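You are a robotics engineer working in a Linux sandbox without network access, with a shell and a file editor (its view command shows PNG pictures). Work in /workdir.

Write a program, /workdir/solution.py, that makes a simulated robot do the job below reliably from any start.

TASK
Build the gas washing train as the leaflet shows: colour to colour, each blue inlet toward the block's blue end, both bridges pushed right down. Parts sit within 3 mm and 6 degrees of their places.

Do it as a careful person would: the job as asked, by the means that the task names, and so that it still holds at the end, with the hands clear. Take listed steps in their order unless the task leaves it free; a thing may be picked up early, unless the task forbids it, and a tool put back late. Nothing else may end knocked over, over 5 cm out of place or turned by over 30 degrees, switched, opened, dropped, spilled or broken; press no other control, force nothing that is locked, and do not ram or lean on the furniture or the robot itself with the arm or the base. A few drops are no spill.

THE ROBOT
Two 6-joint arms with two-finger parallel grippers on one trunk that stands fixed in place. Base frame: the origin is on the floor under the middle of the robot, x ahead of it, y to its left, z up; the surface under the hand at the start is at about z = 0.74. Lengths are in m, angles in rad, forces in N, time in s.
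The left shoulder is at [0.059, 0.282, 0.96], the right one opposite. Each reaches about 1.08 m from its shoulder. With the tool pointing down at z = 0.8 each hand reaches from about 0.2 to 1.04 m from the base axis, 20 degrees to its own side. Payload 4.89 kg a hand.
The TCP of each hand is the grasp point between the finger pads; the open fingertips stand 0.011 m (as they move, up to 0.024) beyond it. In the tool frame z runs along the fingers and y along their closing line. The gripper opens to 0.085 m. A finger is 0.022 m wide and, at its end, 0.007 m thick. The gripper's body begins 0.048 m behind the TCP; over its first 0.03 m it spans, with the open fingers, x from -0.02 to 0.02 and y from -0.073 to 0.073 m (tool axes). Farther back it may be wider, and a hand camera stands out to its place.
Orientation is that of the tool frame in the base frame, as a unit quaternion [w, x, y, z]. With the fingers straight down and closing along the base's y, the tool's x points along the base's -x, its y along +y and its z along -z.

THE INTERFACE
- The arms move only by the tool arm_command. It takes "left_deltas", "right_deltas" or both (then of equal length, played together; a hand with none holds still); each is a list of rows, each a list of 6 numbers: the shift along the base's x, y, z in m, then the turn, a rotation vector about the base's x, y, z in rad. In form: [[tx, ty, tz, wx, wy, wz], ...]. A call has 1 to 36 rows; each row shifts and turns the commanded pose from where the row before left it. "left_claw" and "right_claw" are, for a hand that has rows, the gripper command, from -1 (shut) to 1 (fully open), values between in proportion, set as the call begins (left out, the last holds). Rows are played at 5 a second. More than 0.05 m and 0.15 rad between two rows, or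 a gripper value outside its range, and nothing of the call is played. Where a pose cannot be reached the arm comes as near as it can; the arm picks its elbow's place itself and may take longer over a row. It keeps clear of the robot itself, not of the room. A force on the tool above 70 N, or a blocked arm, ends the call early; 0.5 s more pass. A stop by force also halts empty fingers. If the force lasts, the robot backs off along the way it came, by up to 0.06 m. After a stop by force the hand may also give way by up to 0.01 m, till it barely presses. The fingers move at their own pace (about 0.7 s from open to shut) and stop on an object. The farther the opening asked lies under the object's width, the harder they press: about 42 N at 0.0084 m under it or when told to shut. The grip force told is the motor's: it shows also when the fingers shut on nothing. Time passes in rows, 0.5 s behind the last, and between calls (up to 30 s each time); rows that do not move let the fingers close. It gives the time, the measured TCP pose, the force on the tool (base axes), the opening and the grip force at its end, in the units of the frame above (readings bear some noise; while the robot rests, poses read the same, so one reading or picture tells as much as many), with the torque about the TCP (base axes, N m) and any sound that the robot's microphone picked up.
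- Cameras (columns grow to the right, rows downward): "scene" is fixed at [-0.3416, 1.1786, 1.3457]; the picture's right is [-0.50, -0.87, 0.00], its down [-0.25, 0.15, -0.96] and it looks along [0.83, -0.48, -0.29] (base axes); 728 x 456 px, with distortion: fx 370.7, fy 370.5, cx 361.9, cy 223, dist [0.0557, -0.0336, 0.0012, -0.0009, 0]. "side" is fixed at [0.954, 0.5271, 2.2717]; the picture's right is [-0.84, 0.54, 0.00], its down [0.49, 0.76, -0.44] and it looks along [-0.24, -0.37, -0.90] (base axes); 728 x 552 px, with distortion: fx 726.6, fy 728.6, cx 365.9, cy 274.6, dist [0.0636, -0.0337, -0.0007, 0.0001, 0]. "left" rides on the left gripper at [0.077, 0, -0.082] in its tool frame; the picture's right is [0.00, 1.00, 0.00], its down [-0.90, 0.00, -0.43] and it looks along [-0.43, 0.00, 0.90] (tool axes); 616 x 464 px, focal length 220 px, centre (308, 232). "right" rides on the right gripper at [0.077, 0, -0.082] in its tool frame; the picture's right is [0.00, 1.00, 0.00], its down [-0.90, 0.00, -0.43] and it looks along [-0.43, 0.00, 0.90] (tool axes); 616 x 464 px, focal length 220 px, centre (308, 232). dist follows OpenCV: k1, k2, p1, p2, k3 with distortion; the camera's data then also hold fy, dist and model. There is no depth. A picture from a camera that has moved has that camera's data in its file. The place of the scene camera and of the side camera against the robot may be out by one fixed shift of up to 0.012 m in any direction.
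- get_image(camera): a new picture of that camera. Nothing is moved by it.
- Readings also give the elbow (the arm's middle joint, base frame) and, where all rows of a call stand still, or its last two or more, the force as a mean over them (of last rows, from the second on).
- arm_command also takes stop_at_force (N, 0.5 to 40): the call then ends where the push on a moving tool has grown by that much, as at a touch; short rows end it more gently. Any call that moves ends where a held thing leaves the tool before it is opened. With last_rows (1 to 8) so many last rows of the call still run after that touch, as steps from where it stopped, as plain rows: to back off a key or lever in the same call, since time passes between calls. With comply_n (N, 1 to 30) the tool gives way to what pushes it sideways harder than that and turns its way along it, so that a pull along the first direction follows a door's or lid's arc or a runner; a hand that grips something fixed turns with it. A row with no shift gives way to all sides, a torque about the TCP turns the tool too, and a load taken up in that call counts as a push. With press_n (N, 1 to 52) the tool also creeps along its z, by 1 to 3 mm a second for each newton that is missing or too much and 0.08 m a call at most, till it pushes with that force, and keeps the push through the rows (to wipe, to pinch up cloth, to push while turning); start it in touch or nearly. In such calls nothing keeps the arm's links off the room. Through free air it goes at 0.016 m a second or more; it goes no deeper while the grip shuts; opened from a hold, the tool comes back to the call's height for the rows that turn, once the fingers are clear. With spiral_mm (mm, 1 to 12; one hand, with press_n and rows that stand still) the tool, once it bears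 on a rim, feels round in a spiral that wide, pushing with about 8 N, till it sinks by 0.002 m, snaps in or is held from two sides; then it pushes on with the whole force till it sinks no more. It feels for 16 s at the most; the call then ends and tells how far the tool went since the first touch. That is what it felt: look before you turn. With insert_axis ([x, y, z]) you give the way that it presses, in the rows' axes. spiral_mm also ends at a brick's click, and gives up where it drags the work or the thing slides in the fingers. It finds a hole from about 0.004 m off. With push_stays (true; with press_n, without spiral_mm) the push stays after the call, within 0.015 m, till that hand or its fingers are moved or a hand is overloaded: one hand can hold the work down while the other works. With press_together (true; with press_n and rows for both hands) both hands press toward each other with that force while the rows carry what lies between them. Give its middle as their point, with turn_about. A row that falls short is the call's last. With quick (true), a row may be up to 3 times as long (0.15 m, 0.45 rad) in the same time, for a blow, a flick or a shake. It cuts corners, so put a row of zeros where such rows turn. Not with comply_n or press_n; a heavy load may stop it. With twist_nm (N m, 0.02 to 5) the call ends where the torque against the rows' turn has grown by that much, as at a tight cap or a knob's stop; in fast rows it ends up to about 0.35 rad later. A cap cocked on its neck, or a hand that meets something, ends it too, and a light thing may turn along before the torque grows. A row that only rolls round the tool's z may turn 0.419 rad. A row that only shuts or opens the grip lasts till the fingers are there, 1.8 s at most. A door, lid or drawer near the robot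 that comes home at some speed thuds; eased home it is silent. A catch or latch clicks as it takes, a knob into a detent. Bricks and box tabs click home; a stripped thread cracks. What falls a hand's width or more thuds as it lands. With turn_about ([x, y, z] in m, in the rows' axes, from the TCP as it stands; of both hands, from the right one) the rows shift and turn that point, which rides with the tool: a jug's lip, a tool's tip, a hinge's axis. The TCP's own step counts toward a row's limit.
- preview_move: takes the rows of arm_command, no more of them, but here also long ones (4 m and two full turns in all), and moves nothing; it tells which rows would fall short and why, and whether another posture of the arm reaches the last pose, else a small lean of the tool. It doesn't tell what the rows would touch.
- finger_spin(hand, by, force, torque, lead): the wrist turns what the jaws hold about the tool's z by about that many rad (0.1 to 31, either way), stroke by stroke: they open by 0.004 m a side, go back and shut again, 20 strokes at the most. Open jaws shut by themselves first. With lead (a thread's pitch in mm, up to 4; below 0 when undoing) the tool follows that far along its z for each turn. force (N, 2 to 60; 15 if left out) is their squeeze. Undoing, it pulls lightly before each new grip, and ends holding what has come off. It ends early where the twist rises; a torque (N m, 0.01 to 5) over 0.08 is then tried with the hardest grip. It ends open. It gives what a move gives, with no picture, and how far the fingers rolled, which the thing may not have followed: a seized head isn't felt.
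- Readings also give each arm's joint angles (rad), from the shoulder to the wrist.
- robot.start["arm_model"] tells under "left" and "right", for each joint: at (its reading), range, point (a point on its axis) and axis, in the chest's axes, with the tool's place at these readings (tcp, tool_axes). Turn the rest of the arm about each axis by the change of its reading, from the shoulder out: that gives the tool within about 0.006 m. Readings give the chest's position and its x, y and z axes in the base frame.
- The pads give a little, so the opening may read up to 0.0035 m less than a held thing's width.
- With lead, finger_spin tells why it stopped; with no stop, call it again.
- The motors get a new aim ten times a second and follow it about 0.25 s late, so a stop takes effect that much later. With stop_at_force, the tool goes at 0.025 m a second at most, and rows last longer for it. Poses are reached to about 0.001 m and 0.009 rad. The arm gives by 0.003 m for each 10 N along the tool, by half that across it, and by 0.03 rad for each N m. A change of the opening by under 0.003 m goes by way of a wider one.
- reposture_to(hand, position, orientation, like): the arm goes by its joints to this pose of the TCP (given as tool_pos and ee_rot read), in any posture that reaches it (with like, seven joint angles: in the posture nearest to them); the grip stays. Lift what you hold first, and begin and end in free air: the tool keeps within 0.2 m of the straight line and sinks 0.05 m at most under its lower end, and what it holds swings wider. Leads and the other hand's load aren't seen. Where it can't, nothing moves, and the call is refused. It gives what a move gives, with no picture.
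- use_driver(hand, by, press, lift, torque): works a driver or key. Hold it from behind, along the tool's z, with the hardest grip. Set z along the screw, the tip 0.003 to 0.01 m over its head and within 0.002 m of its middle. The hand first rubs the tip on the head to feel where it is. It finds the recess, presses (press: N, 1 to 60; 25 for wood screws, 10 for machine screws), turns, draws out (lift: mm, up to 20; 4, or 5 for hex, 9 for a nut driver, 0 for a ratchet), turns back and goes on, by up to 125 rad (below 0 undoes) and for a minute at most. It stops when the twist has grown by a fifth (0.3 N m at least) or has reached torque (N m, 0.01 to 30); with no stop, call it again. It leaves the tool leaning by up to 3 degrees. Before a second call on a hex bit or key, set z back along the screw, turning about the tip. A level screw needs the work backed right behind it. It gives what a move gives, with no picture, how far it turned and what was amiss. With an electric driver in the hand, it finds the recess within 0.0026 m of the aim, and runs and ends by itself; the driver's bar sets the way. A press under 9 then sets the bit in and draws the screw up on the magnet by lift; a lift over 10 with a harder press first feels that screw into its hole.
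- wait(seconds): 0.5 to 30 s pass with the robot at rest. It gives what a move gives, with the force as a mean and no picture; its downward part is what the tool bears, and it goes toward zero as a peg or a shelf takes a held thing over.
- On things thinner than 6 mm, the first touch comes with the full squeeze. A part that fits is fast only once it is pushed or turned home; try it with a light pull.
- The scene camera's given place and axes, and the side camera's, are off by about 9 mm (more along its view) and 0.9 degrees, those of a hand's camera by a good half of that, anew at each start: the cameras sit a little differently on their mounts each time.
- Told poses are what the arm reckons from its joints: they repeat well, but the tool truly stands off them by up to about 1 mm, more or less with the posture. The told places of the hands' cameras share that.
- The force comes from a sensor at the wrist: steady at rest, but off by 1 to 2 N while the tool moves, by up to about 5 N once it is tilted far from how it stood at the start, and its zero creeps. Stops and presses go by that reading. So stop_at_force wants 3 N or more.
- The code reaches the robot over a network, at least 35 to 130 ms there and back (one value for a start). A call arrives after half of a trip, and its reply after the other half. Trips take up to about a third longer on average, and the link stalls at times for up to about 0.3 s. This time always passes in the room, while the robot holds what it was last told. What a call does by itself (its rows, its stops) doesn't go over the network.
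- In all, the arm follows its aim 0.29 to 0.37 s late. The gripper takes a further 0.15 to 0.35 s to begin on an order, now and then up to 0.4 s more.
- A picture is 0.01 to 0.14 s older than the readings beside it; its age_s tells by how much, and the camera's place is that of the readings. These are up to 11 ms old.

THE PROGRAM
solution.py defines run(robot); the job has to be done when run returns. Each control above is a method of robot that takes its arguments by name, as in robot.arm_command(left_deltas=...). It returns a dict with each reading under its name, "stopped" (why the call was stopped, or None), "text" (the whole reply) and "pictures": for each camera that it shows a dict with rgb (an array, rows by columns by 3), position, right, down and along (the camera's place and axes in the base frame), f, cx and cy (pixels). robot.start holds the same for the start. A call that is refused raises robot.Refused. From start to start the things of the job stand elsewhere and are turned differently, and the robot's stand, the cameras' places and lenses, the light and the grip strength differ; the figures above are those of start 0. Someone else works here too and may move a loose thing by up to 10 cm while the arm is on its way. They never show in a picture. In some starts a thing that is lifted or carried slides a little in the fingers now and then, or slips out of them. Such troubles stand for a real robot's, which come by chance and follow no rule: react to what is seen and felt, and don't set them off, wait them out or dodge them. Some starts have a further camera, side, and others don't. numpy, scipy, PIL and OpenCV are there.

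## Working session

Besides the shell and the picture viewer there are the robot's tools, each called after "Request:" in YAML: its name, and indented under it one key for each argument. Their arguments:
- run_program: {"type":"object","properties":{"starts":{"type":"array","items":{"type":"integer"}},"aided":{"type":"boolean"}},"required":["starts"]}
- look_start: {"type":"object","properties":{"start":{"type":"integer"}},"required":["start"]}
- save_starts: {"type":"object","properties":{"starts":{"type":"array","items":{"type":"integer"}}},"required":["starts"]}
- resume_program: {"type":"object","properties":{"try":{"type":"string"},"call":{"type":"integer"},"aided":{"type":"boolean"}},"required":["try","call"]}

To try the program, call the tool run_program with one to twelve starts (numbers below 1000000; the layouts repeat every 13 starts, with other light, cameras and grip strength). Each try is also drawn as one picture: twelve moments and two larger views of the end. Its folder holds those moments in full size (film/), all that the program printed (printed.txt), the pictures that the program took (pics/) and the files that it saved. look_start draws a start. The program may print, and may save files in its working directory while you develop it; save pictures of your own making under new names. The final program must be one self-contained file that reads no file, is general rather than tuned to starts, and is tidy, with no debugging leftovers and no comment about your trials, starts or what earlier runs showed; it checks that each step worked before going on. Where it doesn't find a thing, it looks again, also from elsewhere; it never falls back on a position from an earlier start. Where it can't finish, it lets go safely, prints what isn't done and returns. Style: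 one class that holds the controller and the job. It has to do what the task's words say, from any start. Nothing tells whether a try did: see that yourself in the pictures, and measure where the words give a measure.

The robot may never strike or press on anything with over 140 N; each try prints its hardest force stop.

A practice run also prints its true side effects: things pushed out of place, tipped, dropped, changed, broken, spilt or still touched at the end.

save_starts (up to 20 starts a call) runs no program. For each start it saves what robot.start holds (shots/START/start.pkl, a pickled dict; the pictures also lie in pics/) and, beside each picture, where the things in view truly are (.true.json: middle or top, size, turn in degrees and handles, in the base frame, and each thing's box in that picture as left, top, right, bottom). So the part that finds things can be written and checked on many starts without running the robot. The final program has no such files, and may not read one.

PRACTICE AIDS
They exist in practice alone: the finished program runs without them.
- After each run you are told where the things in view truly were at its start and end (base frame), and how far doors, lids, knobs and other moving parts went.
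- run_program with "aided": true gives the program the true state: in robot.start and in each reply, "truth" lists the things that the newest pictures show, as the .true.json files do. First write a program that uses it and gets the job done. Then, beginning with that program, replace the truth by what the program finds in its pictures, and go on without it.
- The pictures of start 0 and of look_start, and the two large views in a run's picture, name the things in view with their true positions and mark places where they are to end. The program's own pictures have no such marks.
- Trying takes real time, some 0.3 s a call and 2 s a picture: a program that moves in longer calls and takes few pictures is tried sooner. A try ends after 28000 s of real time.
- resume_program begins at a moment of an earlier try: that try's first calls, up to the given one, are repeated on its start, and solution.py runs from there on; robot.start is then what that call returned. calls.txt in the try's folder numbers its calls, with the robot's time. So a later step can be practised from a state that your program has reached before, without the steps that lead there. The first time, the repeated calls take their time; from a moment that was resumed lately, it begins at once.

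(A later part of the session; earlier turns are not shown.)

```bash
cd /workdir && for s in 0 1 2 3 4 5 6 7; do echo "== $s"; grep -E "FAULTS|DROP|SETBACK|STALE" runs/019_start$s/notes.txt | cut -c1-170 | awk '!seen[substr($0,12)]++' | head -12; done; cat dev/devrun.py; cat dev/mock.py
```

```text
== 0
[0 p1 t0] FAULTS {2: 0.4158293710110963, 4: 0.23277881914895576, 6: 0.8506161913602179} {0: array([-0.1, -0. ,  0. ])}
[28 p15 t88] STALE <red bottle [ 749.2 -290.3  740.1] yaw 1.3 tilt 0.0 sup 0.00/0>
[30 p16 t91] SETBACK the red bottle has moved
[96 p41 t272] DROP green bottle 0.4158 [ 602.1 -208.   808.8]
[98 p41 t275] SETBACK test drop
[157 p69 t419] SETBACK the green bottle is not to be seen
[205 p93 t540] SETBACK the green bottle is not to be seen
[253 p117 t661] SETBACK the green bottle is not to be seen
[301 p141 t782] SETBACK the green bottle is not to be seen
[349 p165 t902] SETBACK the green bottle is not to be seen
[397 p189 t1022] SETBACK the green bottle is not to be seen
[445 p213 t1142] SETBACK the green bottle is not to be seen
== 1
[0 p1 t0] FAULTS {1: 0.9603709570607484, 4: 0.315327690175707, 7: 0.4494651616083884} {7: array([-0. ,  0.1,  0. ])}
[54 p23 t161] DROP yellow bottle 0.9604 [ 570.5 -203.7  842.4]
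[56 p23 t164] SETBACK test drop
[169 p64 t460] DROP yellow head 0.3153 [574.4  10.7 942. ]
[171 p64 t463] SETBACK test drop
[243 p91 t654] SETBACK there is no room to put the green head down
[272 p105 t726] SETBACK the block is not where it was seen
[391 p152 t1027] STALE <bridge [679.7 119.2 759.1] yaw 44.6 tilt 0.1 sup 0.00/0>
[393 p153 t1032] SETBACK the bridge has moved
[421 p165 t1111] DROP bridge 0.4495 [686.8  11.9 916.8]
[423 p165 t1114] SETBACK test drop
== 2
[0 p1 t0] FAULTS {2: 0.43879291473129867, 3: 0.8513805924754243, 6: 0.6800804207725233} {0: array([ 0.1, -0. ,  0. ])}
[28 p15 t90] STALE <red bottle [ 702.6 -309.7  739.7] yaw 0.0 tilt 0.0 sup 0.00/0>
[30 p16 t93] SETBACK the red bottle has moved
[59 p27 t183] SETBACK the red bottle has left the fingers
[128 p52 t365] DROP green bottle 0.4388 [ 551.8 -167.5  891.7]
[130 p52 t368] SETBACK test drop
[189 p80 t516] SETBACK the green bottle is not to be seen
[237 p104 t639] SETBACK the green bottle is not to be seen
[285 p128 t761] SETBACK the green bottle is not to be seen
[333 p152 t884] SETBACK the green bottle is not to be seen
[381 p176 t1007] SETBACK the green bottle is not to be seen
[429 p200 t1130] SETBACK the green bottle is not to be seen
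== 3
[0 p1 t0] FAULTS {2: 0.3894484052768798, 3: 0.8410195721651175, 7: 0.27530291379231936} {4: array([-0., -0.,  0.])}
[69 p29 t187] DROP green bottle 0.3894 [442.  -32.7 803. ]
[71 p29 t191] SETBACK test drop
[121 p48 t339] DROP red head 0.841 [ 664.3 -159.3  926.2]
[123 p48 t343] SETBACK test drop
[189 p73 t508] STALE <yellow head [413.4 -22.  758.3] yaw -104.7 tilt 82.6 sup 0.00/0>
[191 p74 t516] SETBACK the yellow head has moved
[329 p124 t884] DROP bridge 0.2753 [632.   -8.5 953.6]
[331 p124 t887] SETBACK test drop
== 4
[0 p1 t0] FAULTS {2: 0.6090620422514893, 5: 0.9809949645661633, 7: 0.6858846655960238} {0: array([-0., -0.,  0.])}
[28 p15 t90] STALE <red bottle [ 589.1 -349.3  740.1] yaw -0.0 tilt 0.0 sup 0.00/0>
[30 p16 t93] SETBACK the red bottle has moved
[94 p40 t275] DROP green bottle 0.6091 [623.1 -86.3 883.9]
[96 p40 t278] SETBACK test drop
[125 p51 t365] SETBACK the green bottle did not come free
[155 p63 t461] SETBACK the green bottle has slipped
[290 p112 t807] DROP green head 0.981 [ 695.7 -197.7  961.1]
[292 p112 t810] SETBACK test drop
[371 p141 t1020] DROP bridge 0.6859 [685.3 -81.2 973.2]
[373 p141 t1023] SETBACK test drop
[396 p151 t1087] SETBACK the bridge cannot be gripped
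== 5
[0 p1 t0] FAULTS {2: 0.846352631789195, 5: 0.6122604488337136, 7: 0.24314456190532516} {2: array([-0., -0.,  0.])}
[63 p28 t178] SETBACK the yellow bottle has moved
[84 p38 t244] STALE <green bottle [ 267.1 -379.9  739.8] yaw -3.4 tilt 0.0 sup 0.00/0>
[86 p39 t259] SETBACK the green bottle has moved
[113 p50 t346] DROP green bottle 0.8464 [ 323.4 -436.4  807.5]
[115 p50 t349] SETBACK test drop
[234 p93 t676] DROP green head 0.6123 [ 477.4 -517.1  901.5]
[236 p93 t678] SETBACK test drop
[319 p124 t889] DROP bridge 0.2431 [ 599.3 -426.6  885.6]
[321 p124 t892] SETBACK test drop
[344 p134 t958] SETBACK the bridge cannot be gripped
[365 p144 t1028] SETBACK the bridge cannot be gripped
== 6
[0 p1 t0] FAULTS {1: 0.4746166958506708, 4: 0.49525379183630264, 7: 0.9899559921491734} {2: array([-0.1,  0. ,  0. ])}
[52 p23 t153] DROP yellow bottle 0.4746 [ 334.8 -581.6  811.3]
[54 p23 t156] SETBACK test drop
[113 p51 t307] SETBACK the yellow bottle is not to be seen
[161 p75 t430] SETBACK the yellow bottle is not to be seen
[209 p99 t555] SETBACK the yellow bottle is not to be seen
[257 p123 t678] SETBACK the yellow bottle is not to be seen
[305 p147 t802] SETBACK the yellow bottle is not to be seen
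[353 p171 t926] SETBACK the yellow bottle is not to be seen
[401 p195 t1050] SETBACK the yellow bottle is not to be seen
[449 p219 t1175] SETBACK the yellow bottle is not to be seen
[497 p243 t1299] SETBACK the yellow bottle is not to be seen
== 7
[0 p1 t0] FAULTS {2: 0.9177710407756605, 4: 0.8205485521961549, 7: 0.44013302792898035} {1: array([ 0.1, -0. ,  0. ])}
[45 p21 t131] STALE <yellow bottle [ 493.9 -442.4  739.4] yaw 4.9 tilt 0.0 sup 0.00/0>
[49 p23 t140] SETBACK the yellow bottle has moved
[93 p40 t261] SETBACK the green bottle has slipped
[120 p51 t346] DROP green bottle 0.9178 [ 427.5 -494.7  807.8]
[122 p51 t349] SETBACK test drop
[180 p73 t503] DROP yellow head 0.8205 [ 474.4 -555.9  972.7]
[182 p73 t506] SETBACK test drop
[319 p123 t850] DROP bridge 0.4401 [ 498.8 -490.7  937.9]
[321 p123 t853] SETBACK test drop
[344 p133 t912] SETBACK the bridge cannot be gripped
[365 p143 t973] SETBACK the bridge cannot be gripped
# development wrapper: logging around the real class
import sys,pickle,time,traceback
import numpy as np
from main import *
import main
main.PATIENCE=4
np.set_printoptions(precision=1,suppress=True,linewidth=200)
def fmt(w):
    if isinstance(w,Record) and hasattr(w,'solids'):
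        if w.pose is None: return f'<{w.name} none>'
        R=w.pose[:3,:3]
        return '<%s %s yaw %.1f tilt %.1f sup %.2f/%d>'%(w.name,np.round(w.pose[:3,3]*1000,1),np.degrees(yaw_of(w.pose)),np.degrees(np.arccos(np.clip(R[2,2],-1,1))),w.support,w.samples)
    if isinstance(w,(float,np.floating)): return '%.4g'%w
    return str(w)
class Dev(GasTrain):
    def __init__(s,robot):
        s.log=[]; s.t0=time.time(); s.calls=0; s.out=sys.stdout if type(robot).__name__=='Mock' else open('notes.txt','w')
        super().__init__(robot)
    def note(s,*w):
        if w[0]=='SETBACK' and not isinstance(w[1],RuntimeError): print(traceback.format_exc(),file=s.out)
        print('[%d p%d t%.0f]'%(s.calls,len(s.log)-1,s.reading['time_s']),*map(fmt,w),flush=True,file=s.out)
    def view_of(s,hand,picture):
        v=super().view_of(hand,picture); v.index=len(s.log)
        s.log.append(dict(hand=hand,picture=picture,reading={k:v for k,v in s.reading.items() if k not in('pictures','arm_model')},calibrated=hand in s.calibrated,
            held=s.held and dict(vars(s.held),part=[p is s.held.part for p in s.everything()].index(True)),
            poses=[None if p.pose is None else p.pose.copy() for p in s.everything()]))
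        return v
    def everything(s): return [s.block,s.rack,s.leaflet]+s.loose if hasattr(s,'loose') else []
    def picture(s):
        s.calls+=1; return super().picture()
    def follow(s,poses,width=None,**o):
        s.calls+=(len(poses)+35)//36
        ok=super().follow(poses,width,**o); r=s.reading; h=s.hand
        extra=[l[:90] for l in r['text'].split('\n') if not l.startswith(('left_','right_','chest','time','stopped')) and 'joints allow' not in l]
        if not ok or extra or width==0: s.note('  move',len(poses),o.get('stop_at_force'),r[h+'_tool_pos'],'F',r[h+'_ft_force'],'w',r[h+'_width'],(r['stopped'] or '').replace('(right hand): the force on the tool changed by as much as was asked','F').split('; the commanded')[0],extra or '')
        return ok
    def save(s):
        pickle.dump(dict(sides=s.sides,log=s.log,trims=s.trims,table=s.table,start={k:v for k,v in s.robot.start.items() if k!='truth'},poses=[p.pose for p in s.everything()]),open('log.pkl','wb'))
        print('real time %.0f s, cpu %.0f s'%(time.time()-s.t0,time.process_time()))
def develop(robot,job=None):
    j=Dev(robot)
    try: (job or Dev.work)(j)
    except Exception as e:
        j.note(traceback.format_exc()); print('EXC',repr(e))
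    j.save()
import sys,pickle; sys.path.insert(0,'/workdir/dev')
from devrun import *
class Mock:
    def __init__(s,start):
        s.start=pickle.load(open(f'/workdir/shots/{start}/start.pkl','rb')); s.r=dict(s.start)
    def arm_command(s,**k):
        for h in HANDS:
            if h+'_deltas' in k:
                w,x,y,z=s.r[h+'_ee_rot']; R=Rotation.from_quat([x,y,z,w]); p=np.array(s.r[h+'_tool_pos'])
                for row in k[h+'_deltas']:
                    assert np.linalg.norm(row[:3])<.05 and np.linalg.norm(row[3:])<.15,row
                    p=p+row[:3]; R=Rotation.from_rotvec(row[3:])*R
                x,y,z,w=R.as_quat(); s.r=dict(s.r); s.r[h+'_ee_rot']=[w,x,y,z]; s.r[h+'_tool_pos']=list(p)
                s.r['time_s']+=len(k[h+'_deltas'])*.2+.5
                if h+'_claw' in k: s.r[h+'_width']=(k[h+'_claw']+1)/2*OPEN
        s.r['stopped']=None; s.r['text']='time'; return s.r
    def get_image(s,camera): return {'pictures':s.start['pictures']}
def replay(run,upto=None):
    """controller with the logged views of a run"""
    D=pickle.load(open(f'/workdir/runs/{run}/log.pkl','rb'))
    m=Mock.__new__(Mock); m.start=D['start']; m.r=dict(D['start']); j=Dev(m); j.D=D
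    for h in HANDS: j.trims[h][:]=D['trims'][h]
    j.table=D['table']; j.sides=D.get('sides',j.sides); j.all=list(j.views)
    class Lazy:
        def __init__(s): s.cache={}
        def __len__(s): return len(D['log'][:upto])
        def __getitem__(s,i):
            if isinstance(i,slice): return [s[k] for k in range(len(s))[i]]
            i=range(len(s))[i]
            if i not in s.cache:
                if len(s.cache)>24: s.cache.pop(next(iter(s.cache)))
                e=D['log'][i]; keep=j.reading; j.reading=e['reading']; s.cache[i]=GasTrain.view_of(j,e['hand'],e['picture']); j.reading=keep
            return s.cache[i]
    for e in D['log'][2:upto]:
        j.reading=m.r=e['reading']; j.hand=e['hand']; j.calibrated.add(e['hand'])
        if len(j.gains[e['hand']])<10: j.gains[e['hand']].append(white_gains(e['picture']['rgb']))
    j.all=Lazy(); j.views=j.all[-9:]
    for p,q in zip(j.everything(),D['poses'] if upto is None or upto>=len(D['log']) else D['log'][upto]['poses']): p.pose=q
    return j
CENTRE={'bottle':52.5,'bridge':23,'red head':3.5,'yellow head':-16.5,'green head':-16.5}
def against(part,pose,T):
    """distance (mm) from the nearest true thing of that name, tilt difference"""
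    c=apply(pose,[0,0,CENTRE.get(part.name,CENTRE.get(part.kind))*MM])
    C=[t for t in T if t['name'].split()[-1]==part.kind and (part.colour or 'glass') in t['name'] and 'wash' not in t['name']]
    t=min(C,key=lambda t:np.linalg.norm(c-t['centre']))
    return 1000*np.linalg.norm(c-t['centre']),np.degrees(np.arccos(np.clip(pose[2,2],-1,1)))-t['tilt']
def centre_error(part,pose,T):
    c=apply(pose,[0,0,CENTRE.get(part.name,CENTRE.get(part.kind))*MM])
    C=[t for t in T if t['name'].split()[-1]==part.kind and (part.colour or 'glass') in t['name'] and 'wash' not in t['name']]
    if not C: return None
    t=min(C,key=lambda t:np.linalg.norm(c-t['centre']))
    return 1000*(c-t['centre']),t
def moments(run):
    """yields (index, entry, controller set to that moment, view)"""
    j=replay(run,2)
    for i,e in enumerate(j.D['log']):
        if i<2: continue
        j.reading=j.robot.r=e['reading']; j.hand=e['hand']; j.calibrated.add(e['hand'])
        for p,q in zip(j.everything(),e['poses']): p.pose=q
        j.held=e['held'] and Record(**{**e['held'],'part':j.everything()[e['held']['part']]})
        j.robot.get_image=lambda camera,e=e:{'pictures':{camera:e['picture']}}
        j.log=[]
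        yield i,e,j
def recalibrated(run):
    """trim of the first hand from a joint fit of the survey"""
    import os
    f=f'/workdir/runs/{run}/trim.npy'
    if not os.path.exists(f):
        j=replay(run,12); j.note=lambda *w:None; j.table=.74
        for p in j.known():
            if p.kind in('block','rack','bottle'): p.pose[2,3]=.74
        j.hand=j.D['log'][4]['hand']
        for k in range(2): j.bundle(j.all[3:12])
        np.save(f,j.trims[j.hand])
    return np.load(f)
```

```bash
cd /workdir && for s in 0 2 6; do echo "== $s"; grep -n -A6 "DROP" runs/019_start$s/notes.txt | cut -c1-200 | head -9; done; echo; grep -B12 -A3 "has left the fingers" runs/019_start2/notes.txt | cut -c1-220; for s in 4 5 7; do echo "== $s"; grep -A40 "DROP bridge" runs/019_start$s/notes.txt | grep -E "found|measure" | head -4 | cut -c1-200; done; cat dev/t25.py; cat dev/t24.py
```

```text
== 0
78:[96 p41 t272] DROP green bottle 0.4158 [ 602.1 -208.   808.8]
79-[98 p41 t275]   move 1 None [0.6022, -0.2081, 0.8837] F [0.8, 0.5, -0.1] w 0  ['heard: thud']
80-[98 p41 t275] SETBACK test drop
81-[99 p41 t276]   move 1 None [0.6022, -0.2081, 0.8836] F [0.9, 0.4, 0.0] w 0  
82-[109 p45 t298] standing <block [ 600.5 -120.4  740.1] yaw -45.5 tilt 0.0 sup 0.97/875>
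83-[109 p45 t298] standing <rack [597.6  90.9 739.9] yaw -42.2 tilt 0.0 sup 0.97/864>
84-[117 p49 t314] standing <rack [597.6  90.8 739.9] yaw -42.2 tilt 0.0 sup 0.97/1840>
== 2
99:[128 p52 t365] DROP green bottle 0.4388 [ 551.8 -167.5  891.7]
100-[129 p52 t366]   move 1 None [0.5511, -0.1672, 0.9667] F [0.4, -0.9, -0.2] w 0.0536  ['heard: crash, thud']
101-[130 p52 t368]   move 1 None [0.5511, -0.1672, 0.9668] F [0.2, -1.1, 0.1] w 0  
102-[130 p52 t368] SETBACK test drop
103-[131 p52 t369]   move 1 None [0.5511, -0.1672, 0.9668] F [0.3, -0.7, -0.2] w 0  
104-[141 p56 t391] standing <block [ 651.5 -186.8  740. ] yaw -38.8 tilt 0.0 sup 0.99/881>
105-[141 p56 t391] standing <rack [620.6  70.2 739.9] yaw -48.6 tilt 0.0 sup 0.98/676>
== 6
39:[52 p23 t153] DROP yellow bottle 0.4746 [ 334.8 -581.6  811.3]
40-[53 p23 t155]   move 1 None [0.3348, -0.5813, 0.8848] F [0.4, 0.1, 0.2] w 0.0531  ['heard: crash']
41-[54 p23 t156]   move 1 None [0.3348, -0.5813, 0.8848] F [0.6, 0.1, 0.4] w 0  
42-[54 p23 t156] SETBACK test drop
43-[55 p23 t157]   move 1 None [0.3348, -0.5813, 0.8848] F [0.2, 0.2, 0.5] w 0  
44-[65 p27 t180] standing <block [ 389.7 -568.2  740. ] yaw -93.0 tilt 0.0 sup 0.93/988>
45-[65 p27 t180] standing <rack [ 544.4 -406.5  739.9] yaw -89.9 tilt 0.0 sup 0.99/840>

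[47 p24 t129] found <yellow head [555.8  59.  840.4] yaw -48.3 tilt 0.3 sup 0.90/592>
[47 p24 t129] found <green head [ 489.6 -103.2  756.9] yaw 94.6 tilt 85.0 sup 0.85/564>
[47 p24 t129] found <bridge [619.4  11.1 758.6] yaw -138.4 tilt 0.6 sup 0.98/262>
[47 p24 t129] found <bridge [683.2  90.3 752.2] yaw 26.3 tilt 1.3 sup 0.93/235>
[47 p24 t129] bundled [ 0.7 -0.4  7.2  1.1 -4.   3.2] [0.99, 0.98, 0.85, 0.9, 0.9, 0.92, 0.89, 0.85, 0.98, 0.93]
[49 p25 t160] measure <red bottle [ 625.8 -305.8  739.7] yaw 0.0 tilt 0.0 sup 1.00/40>
[49 p25 t160] PLAN <red bottle [ 625.8 -305.8  739.7] yaw 0.0 tilt 0.0 sup 0.00/0> right -1.309 0.5122 lean 0 0
[52 p26 t172] hover <red bottle [ 625.8 -305.7  739.7] yaw 0.0 tilt 0.0 sup 1.00/24> [-0.   0.1 -0.  -0.1  0.   0. ]
[54 p26 t178]   move 1 None [0.6261, -0.3055, 0.8133] F [0.6, -0.3, 0.5] w 0.0403  
[56 p27 t180] gauge <red bottle [ 625.2 -305.3  758.8] yaw 0.1 tilt 0.2 sup 0.64/107> 0.64 0.71 [-0.   0.  -0.3  0.  -0.  -0. ]
[56 p27 t180] DELIVER -1.783e-17 [ 592.4 -139.3  749. ] lean 0
[59 p27 t183]   move 80 None [0.6261, -0.2993, 0.8827] F [1.0, 0.1, -0.1] w 0 stopped in row 10 (right hand): the held thing left the tool 
[59 p27 t183] SETBACK the red bottle has left the fingers
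[60 p27 t184]   move 1 None [0.626, -0.2992, 0.8829] F [0.6, 0.2, -0.2] w 0  
[70 p31 t204] standing <block [ 651.5 -186.7  740.2] yaw -38.8 tilt 0.0 sup 0.99/1104>
[70 p31 t204] standing <rack [620.7  70.4 740. ] yaw -48.6 tilt 0.0 sup 0.99/666>
== 4
[392 p149 t1064] found <bridge [652.1 -30.3 757.9] yaw -31.7 tilt 102.4 sup 0.98/277>
[396 p151 t1087] measure <bridge [652.1 -30.1 757.9] yaw -31.5 tilt 101.7 sup 0.99/107>
[413 p159 t1129] found <bridge [652.1 -30.3 758.1] yaw -31.7 tilt 103.1 sup 0.99/275>
[417 p161 t1152] measure <bridge [652.1 -30.1 757.7] yaw -31.6 tilt 101.4 sup 0.97/105>
== 5
[340 p132 t929] found <bridge [ 503.1 -378.   758.2] yaw 126.0 tilt 75.8 sup 0.90/121>
[344 p134 t958] measure <bridge [ 503.  -378.1  759.5] yaw 125.8 tilt 83.1 sup 0.97/99>
[361 p142 t998] found <bridge [ 487.8 -389.5  763.8] yaw 126.4 tilt 104.2 sup 0.90/120>
[365 p144 t1028] measure <bridge [ 502.9 -378.3  759.6] yaw 125.3 tilt 82.3 sup 0.97/97>
== 7
[340 p131 t890] found <bridge [ 602.4 -401.4  759.9] yaw -70.5 tilt 106.4 sup 0.97/76>
[344 p133 t912] measure <bridge [ 602.7 -401.5  758.8] yaw -70.9 tilt 101.4 sup 0.98/118>
[361 p141 t952] found <bridge [ 621.1 -396.2  753.3] yaw 109.2 tilt 76.9 sup 0.93/77>
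[365 p143 t973] measure <bridge [ 621.5 -396.2  754.4] yaw 108.9 tilt 80.0 sup 0.98/103>
import sys; sys.path.insert(0,'dev')
from mock import *
from du import overlay,sheet
# t25.py size half cols RUN:i=partindex,...   (0 block 1 rack 2 leaflet 3-5 bottles 6-8 heads 9-10 bridges)
ims=[]; size=int(sys.argv[1]); half=float(sys.argv[2]); cols=int(sys.argv[3])
for a in sys.argv[4:]:
    run,ks=a.split(':'); ks=[tuple(map(int,k.split('='))) for k in ks.split(',')]
    for i,e,j in moments(run):
        for k,n in ks:
            if i==k:
                v=j.picture(); p=j.everything()[n]
                im=overlay(v,[p],size=size,half=half,centre=apply(p.pose,getattr(p,'anchor',Z*.03)),others=j.known(p)); cv2.putText(im,run[4:]+':%d'%i,(5,20),0,.6,(0,255,255),2); ims.append(im)
        if i>max(ks)[0]: break
sheet('v/a.png',ims,cols)
# planning for lying bottles
import sys; sys.path.insert(0,'dev')
from mock import *
def show(j,p,out,steps=4):
    for k in range(steps):
        t=time.time()
        try: pl=j.plan(p); fin=pl.turn is not None
        except RuntimeError as e: out.append('!!'+str(e)+' %.0fs'%(time.time()-t)); return False
        G=invert(pl.grip)
        out.append('%s%s %s c%.1f l%.0f/%.0f w%.0f+%.0f%s'%(pl.part.name[0]+pl.part.kind[:2],'' if fin else '~',pl.hand[0],pl.cost,np.degrees(lean_of(pl.part.pose@G)),np.degrees(lean_of(pl.goal@G)),pl.width*1000,(pl.opening-pl.width)*1000,' %.0fs'%(time.time()-t) if time.time()-t>3 else ''))
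        pl.part.pose=pl.goal
        if fin: return True
    out.append('!!long'); return False
def scene(s):
    j=replay(f'007_start{s}'); j.note=lambda *a:None
    for p,q in zip(j.loose,pickle.load(open(f'v/poses{s}.pkl','rb'))): p.pose=q
    j.table_points=[p.pose[:3,3] for p in j.known()]; j.room_points.append(j.shoulder('left')+(.3,0,0)); return j
if __name__=='__main__':
  rng=np.random.default_rng(int(sys.argv[1])); kind=sys.argv[2]
  for s in map(int,sys.argv[3:]):
    for n in range(4):
        j=scene(s); k=rng.integers(3) if kind=='bottle' else 3+rng.integers(3) if kind=='head' else 6+rng.integers(2); p=j.loose[k]
        for q in j.loose[:k]: q.pose=j.seat(q)
        start=p.pose[:3,3]
        for _ in range(1000):
            c=start+(j.block.pose[:3,3]-start)*rng.uniform(0,1)+np.r_[rng.normal(0,.06,2),0]
            R=turn(Z*rng.uniform(0,7))@(turn(X*np.pi/2)@turn(Z*rng.uniform(0,7)) if kind!='bridge' else turn(X*1.71))
            if kind=='head' and p.colour!='red': R=Rotation.align_vectors([unit(R[:,2]+Z*.14)],[R[:,2]])[0].as_matrix()@R
            p.pose=frame(R,np.r_[c[:2]-(R@p.anchor)[:2],j.table-(p.skin[:,:3]@R[2]).min()])
            g=clearance(placed(p.pose[None],p.skin),obstacles_of(j.known(p)))[0]
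            if 0<g and (n%2 or g<.004): break
        out=[]; show(j,p,out); print('L',s,'gap %.0f'%(g*1000),' | '.join(out),flush=True)
```

View /workdir/runs/019_start0/film.png

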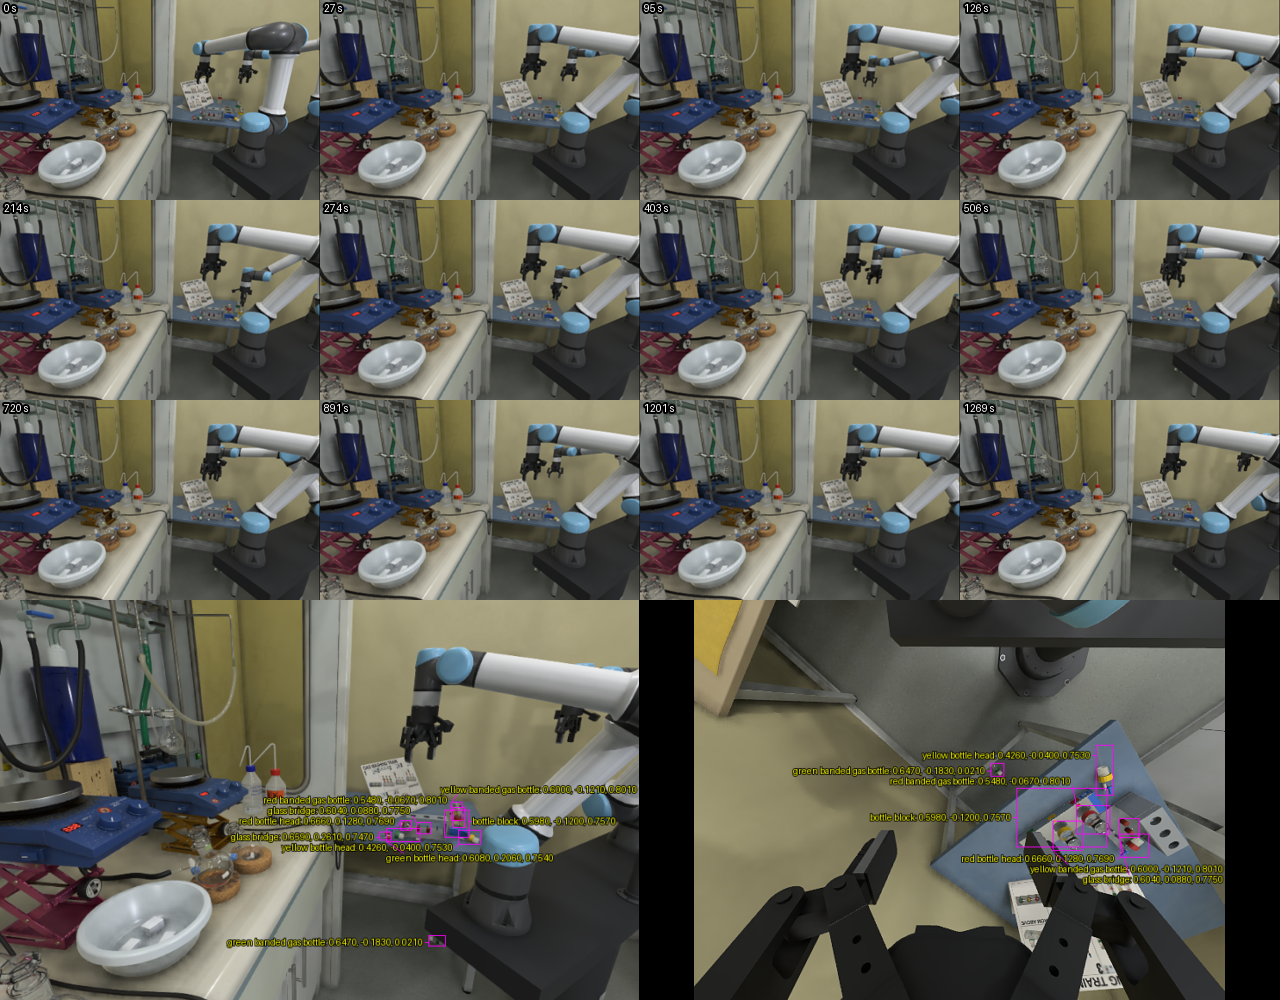

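```bash
cd /workdir && python3 dev/t25.py 420 0.09 3 019_start4:150=10,151=10 019_start5:133=10,134=10 019_start7:132=9,133=9 2>&1 | tail -3; cat dev/search.py | head -220
```

```text
from parts import *


def new_view(picture, trim, gains):
    """A hand camera's picture with its colour maps; .open is 1 where the picture may be used."""
    image = picture["rgb"].astype(np.float32) * gains
    axes = Rotation.from_matrix(np.c_[picture["right"], picture["down"], picture["along"]]).as_matrix()
    return Record(told=frame(axes, picture["position"]), trim=trim, image=image, maps=tone_maps(image),
                  open=np.pad(np.ones(np.subtract(image.shape[:2], 8), np.float32), 4), focal=picture["f"],
                  centre=np.array([picture["cx"], picture["cy"]]) - 0.5)


def mask_out(view, spheres, margin):
    local = apply(invert(camera_pose(view)), spheres[:, :3])
    ahead = local[:, 2] > 0.03
    radii = (spheres[ahead, 3] + margin) * view.focal / local[ahead, 2] + 3
    for pixel, radius in zip(project(view, local[ahead]).round().astype(int).tolist(), radii.astype(int).tolist()):
        cv2.circle(view.open, pixel, radius, 0, -1)


def new_grid(low, high, step):
    return Record(low=np.array(low[:2], float), step=step,
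                  size=tuple(np.ceil((np.array(high[:2]) - low[:2]) / step).astype(int)))


def plan_map(view, image, grid, z):
    """The picture as it falls on the level z; rows run along y and columns along x."""
    to_camera = invert(camera_pose(view))
    local = np.c_[to_camera[:3, :2] * grid.step, apply(to_camera, np.r_[grid.low, z])]
    lens = np.array([[view.focal, 0, view.centre[0]], [0, view.focal, view.centre[1]], [0, 0, 1]])
    return cv2.warpPerspective(image, lens @ local, grid.size, flags=cv2.INTER_LINEAR | cv2.WARP_INVERSE_MAP)


def worth(view):
    """How much each pixel tells about the table top: nothing where it looks level or shows the gripper."""
    rows, columns = np.indices(view.open.shape)
    rays = unit(np.dstack([columns - view.centre[0], rows - view.centre[1], np.full(rows.shape, view.focal)]))
    return (view.open * ramp(-rays @ camera_pose(view)[2, :3], 0.3, 0.6)).astype(np.float32)


def peaks(scores, spread, count):
    """Indices of the highest local maxima, the best first."""
    found = np.argwhere((scores == ndimage.maximum_filter(scores, spread)) & (scores > 0))
    return found[np.argsort(-scores[tuple(found.T)])[:count]]


def standing_guesses(part, views, low, high, count=4):
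    """Likely poses of a thing that stands on the table, from the edges and colours of its marks."""
    grid, fine = new_grid(low, high, 5 * MM), new_grid(np.array(low) - 1.25 * MM, high, 2.5 * MM)
    weights = [worth(view) for view in views]
    border = 50
    levels = {}

    def level(z, tone):
        if (z, tone) not in levels:
            total, seen = 0.0, 0.0
            for view, weight in zip(views, weights):
                share = plan_map(view, weight, grid, TABLE + z)
                if tone:
                    values = plan_map(view, view.maps[tone], fine, TABLE + z)
                    values = cv2.resize(cv2.dilate(values, np.ones((3, 3))), grid.size, interpolation=cv2.INTER_AREA)
                else:
                    plan = plan_map(view, view.image, fine, TABLE + z)
                    along_x, along_y = (cv2.Sobel(plan, -1, *order) / 4 for order in ((1, 0), (0, 1)))
                    doubled = np.dstack([(along_x ** 2 - along_y ** 2).sum(2), 2 * (along_x * along_y).sum(2)])
                    doubled /= np.linalg.norm(doubled, axis=2, keepdims=True) + 25 ** 2
                    values = cv2.resize(cv2.GaussianBlur(doubled, (0, 0), 1), grid.size, interpolation=cv2.INTER_AREA)
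                    values = values[..., 0] + 1j * values[..., 1]
                total, seen = total + values * share, seen + share
            levels[z, tone] = np.pad(total / (seen + 0.5), border)
        return levels[z, tone]

    probes = []
    for marks in part.marks:
        for point, out, _ in marks.rows[::4].reshape(-1, 3, 3):
            if abs(out[2]) < 0.01 or abs(out[0]) < 0.01:
                probes.append((point, np.arctan2(out[1], out[0]), level(round(point[2], 2), None)))
            if marks.tone:
                inside = point - out * (5 * MM)
                probes.append((inside, None, level(round(inside[2], 2), marks.tone)))
    yaws = np.radians(np.arange(0, 360, 4))
    scores = np.zeros((len(yaws),) + grid.size[::-1], np.float32)
    for score, yaw in zip(scores, yaws):
        for point, angle, values in probes:
            column, row = np.round(turn(Z * yaw) @ point / grid.step).astype(int)[:2] + border
            window = values[row:row + grid.size[1], column:column + grid.size[0]]
            score += window if angle is None else (window * np.complex64(np.exp(-2j * (angle + yaw)))).real
    return [upright(np.r_[grid.low + np.array([column, row]) * grid.step, TABLE], yaws[index])
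            for index, row, column in peaks(scores, 9, count)]


def table_sides(views, things, z):
    """The sides of the blue table top that are seen round the things on it: outward normal (x, y) and offset."""
    middle = things.mean(0)
    grid = new_grid(middle - 1, middle + 1, 5 * MM)
    shares = np.array([plan_map(view, worth(view), grid, z) for view in views])
    blues = np.array([plan_map(view, view.image @ np.float32([-1, 0, 1]) / (view.image.sum(2) + 10), grid, z)
                      for view in views])
    blue = np.sum(blues * shares, axis=0) / (shares.sum(0) + 0.01)
    blue = np.clip(blue / np.quantile(blue[160:240, 160:240], 0.8), 0, 1)
    slopes = np.dstack(np.gradient(blue)[::-1])
    rows, columns = np.nonzero((np.linalg.norm(slopes, axis=2) > 0.1) & (ndimage.minimum_filter(shares.sum(0), 5) > 0.9))
    places, slopes = grid.low + np.c_[columns, rows] * grid.step, slopes[rows, columns]
    lines = []
    for normal in ring(360)[:, :2]:
        first = (things[:, :2] @ normal).max()
        drops = -slopes @ normal * ramp(np.abs(unit(slopes) @ normal), 0.9, 0.97)
        votes, offsets = np.histogram(places @ normal, 200, (first, first + 1), weights=drops)
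        votes = np.convolve(votes, (0.5, 1, 0.5), "same")
        lines.append((*normal, -offsets[np.argmax(votes)] - 2.5 * MM, votes.max()))
    lines = np.reshape(lines, (4, 90, 4))
    sides = lines[:, np.argmax(lines[..., 3].sum(0))]
    return sides[sides[:, 3] > 18, :3]


def hit_heights(view, parts):
    """For each pixel, the height at which its ray first meets an opaque solid of the parts."""
    camera = camera_pose(view)
    heights = np.zeros(view.open.shape, np.float32)
    for part in parts:
        for body in part.solids:
            if body.clear:
                continue
            flat = pixels_of(view, apply(part.pose, body.points))
            low, high = (np.clip(corner, 0, heights.shape[::-1]).astype(int) for corner in (flat.min(0), flat.max(0) + 2))
            rows, columns = np.mgrid[low[1]:high[1], low[0]:high[0]]
            rays = np.stack([columns - view.centre[0], rows - view.centre[1], 0 * rows + view.focal], -1) @ camera[:3, :3].T
            planes = body.planes @ invert(part.pose)
            slope = (rays @ planes[:, :3].T).astype(np.float32)
            crossing = -np.float32(planes @ camera[:, 3]) / np.where(np.abs(slope) < 1e-6, 1e-6, slope)
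            enter = np.where(slope < -1e-6, crossing, 0).max(2)
            hit = enter < np.where(slope >= -1e-6, crossing, 9).min(2)
            window = heights[low[1]:high[1], low[0]:high[0]]
            window[:] = np.maximum(window, hit * (camera[2, 3] + enter * rays[..., 2]))
    return heights


def tone_volume(views, screens, low, high):
    """How strongly the views that see a place show each tone there; cells are indexed by z, y and x."""
    grid = new_grid(low, high, 3 * MM)
    levels = np.arange(low[2], high[2], grid.step)
    totals = np.zeros((len(levels),) + grid.size[::-1] + (len(TONES) + 1,), np.float32)
    for view in views:
        layers = np.dstack([view.maps[tone] for tone in TONES] + [np.ones_like(view.open)]) * worth(view)[..., None]
        heights = hit_heights(view, screens)
        for total, z in zip(totals, levels):
            total += plan_map(view, layers, grid, z) * (plan_map(view, heights, grid, z) < z)[..., None]
    tones = {tone: totals[..., index] / (totals[..., -1] + 0.7) for index, tone in enumerate(TONES)}
    return Record(low=np.array(low, float), step=grid.step, tones=tones)


def orientations(kind):
    if kind == "bottle":
        return np.array([turn(axis * tilt) for axis in ring(24) for tilt in np.radians((30, 60, 90))])
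    angles = [(yaw, tilt, spin - yaw) for tilt in np.arange(0, 121, 10)
              for yaw in np.linspace(0, 360, int(36 * np.sin(np.radians(tilt))) + 1, endpoint=False)
              for spin in np.arange(0, 360, 12)]
    return Rotation.from_euler("ZYZ", angles, degrees=True).as_matrix()


def sign_scores(part, volume, rotations, origins):
    scores = 0.0
    for sign in part.signs:
        points = sign.points @ np.swapaxes(rotations, 1, 2) + origins[:, None]
        cells = np.moveaxis((points - volume.low) / volume.step, 2, 0)[::-1]
        scores = scores + sign.weight * ndimage.map_coordinates(volume.tones[sign.tone], cells, order=1).sum(1)
    return scores


def upright_guesses(part, volume, z, count):
    """Likely poses of a part that stands upright with its origin at the height z."""
    level = int(round((z + part.anchor[2] - volume.low[2]) / volume.step))
    if not 0 <= level < len(volume.tones[part.tone]):
        return []
    plan = ndimage.gaussian_filter(volume.tones[part.tone][level], part.blob / volume.step)
    cells = np.argwhere(plan > (0.015 if part.kind == "bottle" else 0.3))
    origins = np.c_[volume.low[:2] + cells[:, ::-1] * volume.step, np.full(len(cells), z)]
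    yaws = np.arange(0, 2 * np.pi, 9 if part.kind == "bottle" else 0.2)
    scores = np.zeros(plan.shape + yaws.shape)
    for index, yaw in enumerate(yaws):
        scores[cells[:, 0], cells[:, 1], index] = sign_scores(part, volume, turn(Z * yaw)[None], origins)
    return [upright(np.r_[volume.low[:2] + np.array([column, row]) * volume.step, z], yaws[index])
            for row, column, index in peaks(scores, 9, count)]


def tumbled_guesses(part, volume, table, count):
    """Likely poses of a part that lies or leans: its orientations are tried round each blob of its colour."""
    coarse = ndimage.uniform_filter(volume.tones[part.tone], 2)[::2, ::2, ::2]
    blobs = peaks(ndimage.gaussian_filter(coarse, part.blob / volume.step / 2, mode="constant"), 3, count + 4)
    rotations = orientations(part.kind)
    drops = (part.skin[:, :3] @ rotations[:, 2].T).min(0)
    nudges = np.array(list(itertools.product((-1, 0, 1), repeat=3))) * part.blob * 0.45
    found = []
    for blob in volume.low + (2 * blobs[:, ::-1] - 0.5) * volume.step:
        origins = blob - rotations @ part.anchor
        scores = sign_scores(part, volume, rotations, origins) - (origins[:, 2] + drops < table - 12 * MM)
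        best = np.repeat(np.argsort(-scores)[:150], len(nudges))
        origins = origins[best] + np.resize(nudges, (len(best), 3))
        scores = sign_scores(part, volume, rotations[best], origins) - (origins[:, 2] + drops[best] < table - 6 * MM)
        for _ in range(3):
            index = np.argmax(scores)
            found.append((scores[index], frame(rotations[best[index]], origins[index])))
            scores[np.einsum("nij,ij->n", rotations[best], rotations[best[index]]) > 2.7] = -9
    return [pose for score, pose in sorted(found, key=lambda entry: -entry[0])[:count] if score > 0.03]
```

View /workdir/v/a.png

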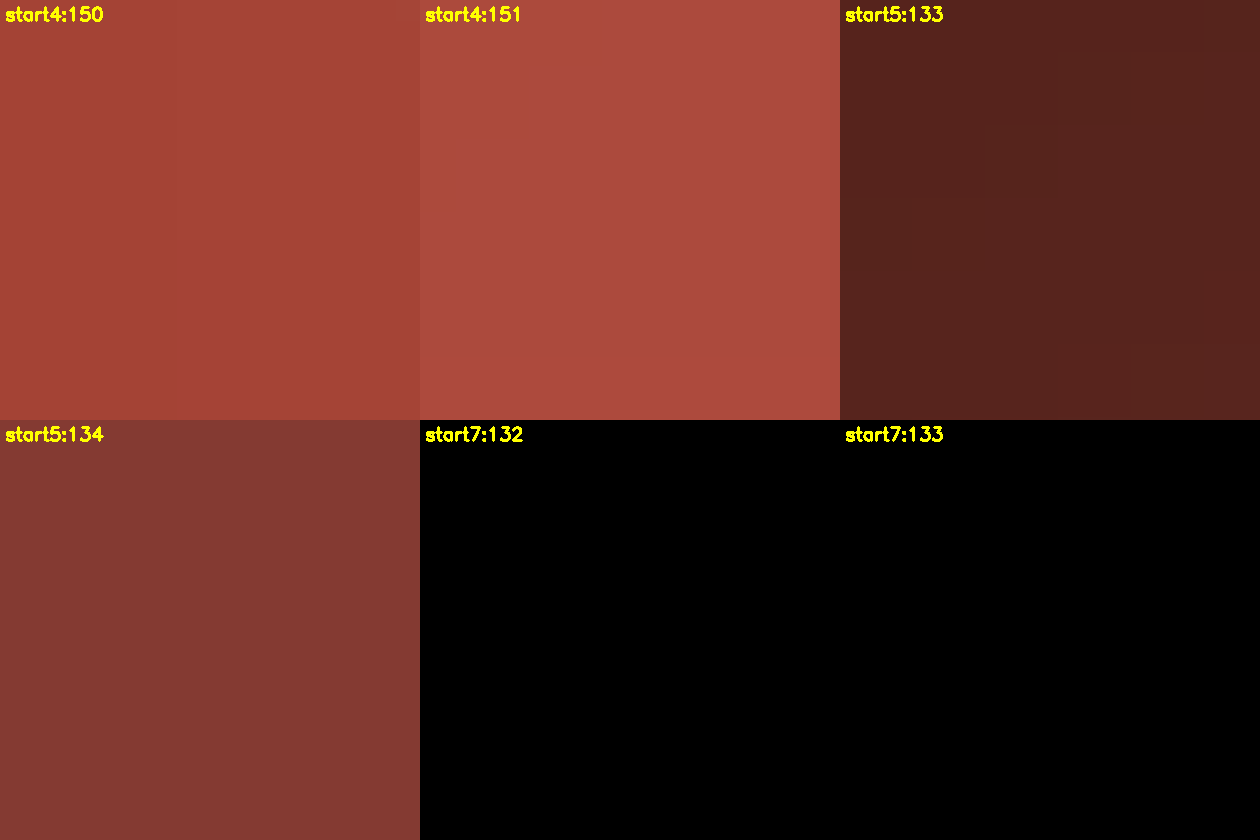

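```bash
cd /workdir && python3 dev/t25.py 400 110 3 019_start4:150=10,151=10 019_start5:133=10,134=10 019_start7:132=9,133=9 2>&1 | tail -3; grep -c . runs/019_start7/notes.txt; sed -n 1,82p dev/du.py | grep -n "def " 
```

```text
286
6:def mkview(h,st,p,trim,gains=None):
15:def loadviews(run,trims):
20:def mkpart(solids,marks,pose,slack=None):
22:def overlay(view,parts,size=400,half=None,centre=None,others=()):
34:def sheet(path,ims,cols):
38:def residuals(part,views,others=()):
45:def shape_fit(build,params,pose,views,others=(),fixed=(),iters=6,slack=None):
```

View /workdir/v/a.png

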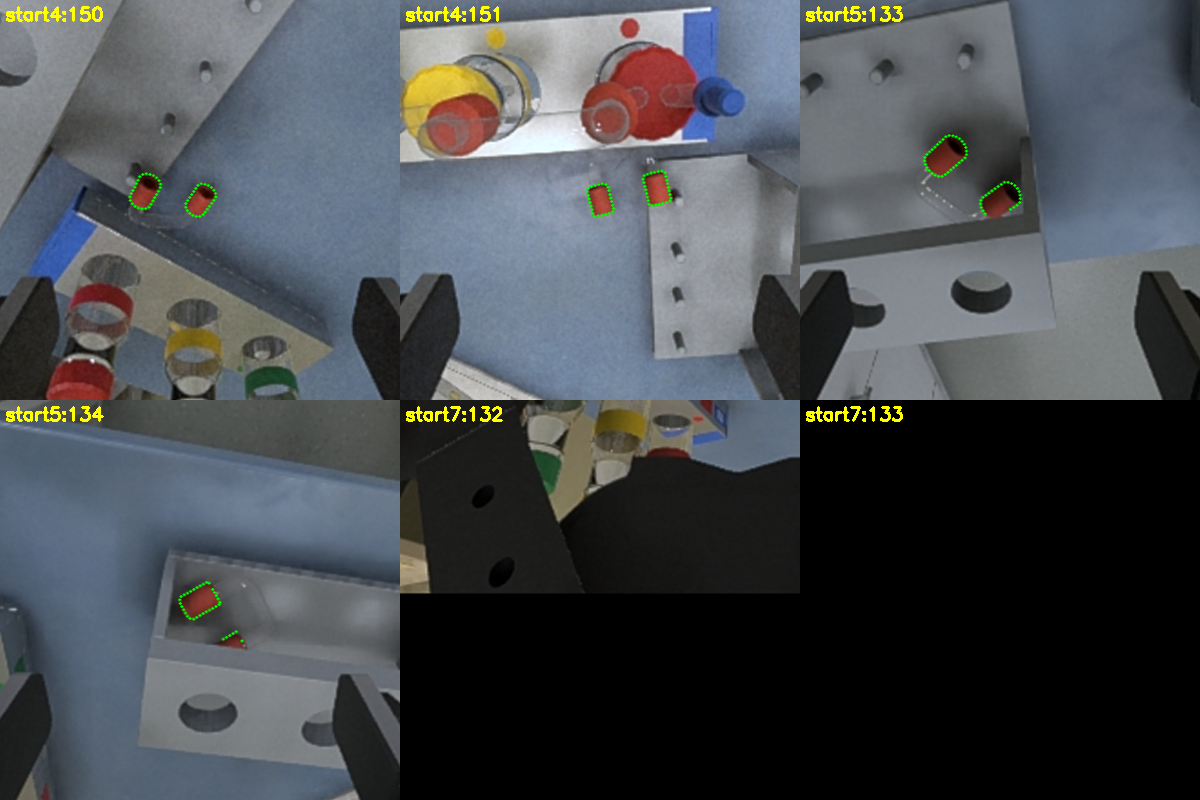

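```bash
cd /workdir && cp -r dev /tmp/dev_019 && python3 dev/build.py && grep -n "note\b\|truth" solution.py | head; cat dev/t34.py; cat dev/sumup.py; cat dev/fin.py
```

```text
1850 lines; longest 131
import sys,glob,re,collections
T=collections.defaultdict(list)
for f in sorted(glob.glob('/workdir/runs/01[1-9]*/notes.txt')+glob.glob('/workdir/runs/0[2-9]*/notes.txt')):
    L=open(f).read().split('\n'); name=None
    for k,l in enumerate(L):
        m=re.search(r'hover <([a-z ]+) ',l)
        if m:
            name=m[1].strip(); rest=[]
            for r in L[k+1:]:
                if 'measure' in r or 'hover' in r or 'standing' in r: break
                rest.append(r)
            w=[re.search(r' w (\S+)',r)[1] for r in rest if 'move 1 None' in r]
            if not w or float(w[0])==0: continue
            w=float(w[0])*1000; kind=name.split()[-1]
            g={'bottle':'body','head':'cap' if w>29 else 'plug' if w>18 else 'nipple' if w>7 else 'tube','bridge':'both' if w>40 else 'sleeve' if w>12 else 'bow'}[kind]
            bad=[r for r in rest if 'left the tool' in r or 'slipped' in r]
            T[kind,g].append((f.split('/')[3].replace('_start',':')+':'+re.search(r'p(\d+)',l)[1]+name[0],bool(bad)))
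for k,v in T.items(): print(k,len(v),'bad',[a for a,b in v if b],'' if len(v)>25 else ['ok']+[a for a,b in v if not b])
import sys,re,glob
# one line a run: setbacks, contacts, retries, hardest force
for d in sorted(glob.glob(f'/workdir/runs/{sys.argv[1]}_*')):
    t=open(d+'/notes.txt').read()
    F=[float(sum(float(x)**2 for x in m.split(','))**.5) for m in re.findall(r' F \[([^\]]*)\]',t)]
    print(d.split('/')[-1],'plans',t.count('] PLAN'),'adjusts',t.count('ADJUST'),'presses',t.count('   left'),'Fmax %.0f'%max(F),'leant',t.count('leant'),'left hand',' left ' in ''.join(l[l.index('>'):] for l in t.split('\n') if 'PLAN' in l),
      'sounds',re.findall(r'(thud|crack|click|shatter)',t),[(m[0],m[1][:40]) for m in re.findall(r'p(\d+) t\d+\] SETBACK (.*)',t)])
# fin.py RUN...: true final errors of the parts against the block (from the last truth in the log)
import sys,pickle,numpy as np
def report(T,tag):
    b=[t for t in T if 'block' in t['name']]
    if not b: print(tag,'no block'); return
    b=b[0]; a=np.radians(b['yaw']); R=np.array([[np.cos(a),np.sin(a)],[-np.sin(a),np.cos(a)]])
    out=[]
    for t in T:
        n=t['name']
        if not n.endswith(('gas bottle','head','bridge')): continue
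        d=R@(np.array(t['centre'][:2])-b['centre'][:2])*1000
        out.append('%s%s(%.1f %.1f z%.0f y%d t%d)'%(n[0] if 'bridge' not in n else '',{'e':'B','d':'H'}[n[-1]] if 'bridge' not in n else 'BR',d[0],d[1],t['centre'][2]*1000,(t['yaw']-b['yaw']+180)%360-180,t.get('tilt',0)))
    print(tag,' '.join(sorted(out)))
for run in sys.argv[1:]:
    D=pickle.load(open(f'/workdir/runs/{run}/log.pkl','rb'))
    seen={}
    for e in D['log'][-8:]:
        T=e['reading'].get('truth',[])
        for n in {t['name'] for t in T}:
            C=[t for t in T if t['name']==n]
            if len(C)>=len(seen.get(n,[])): seen[n]=C
    report([t for C in seen.values() for t in C],run)
```

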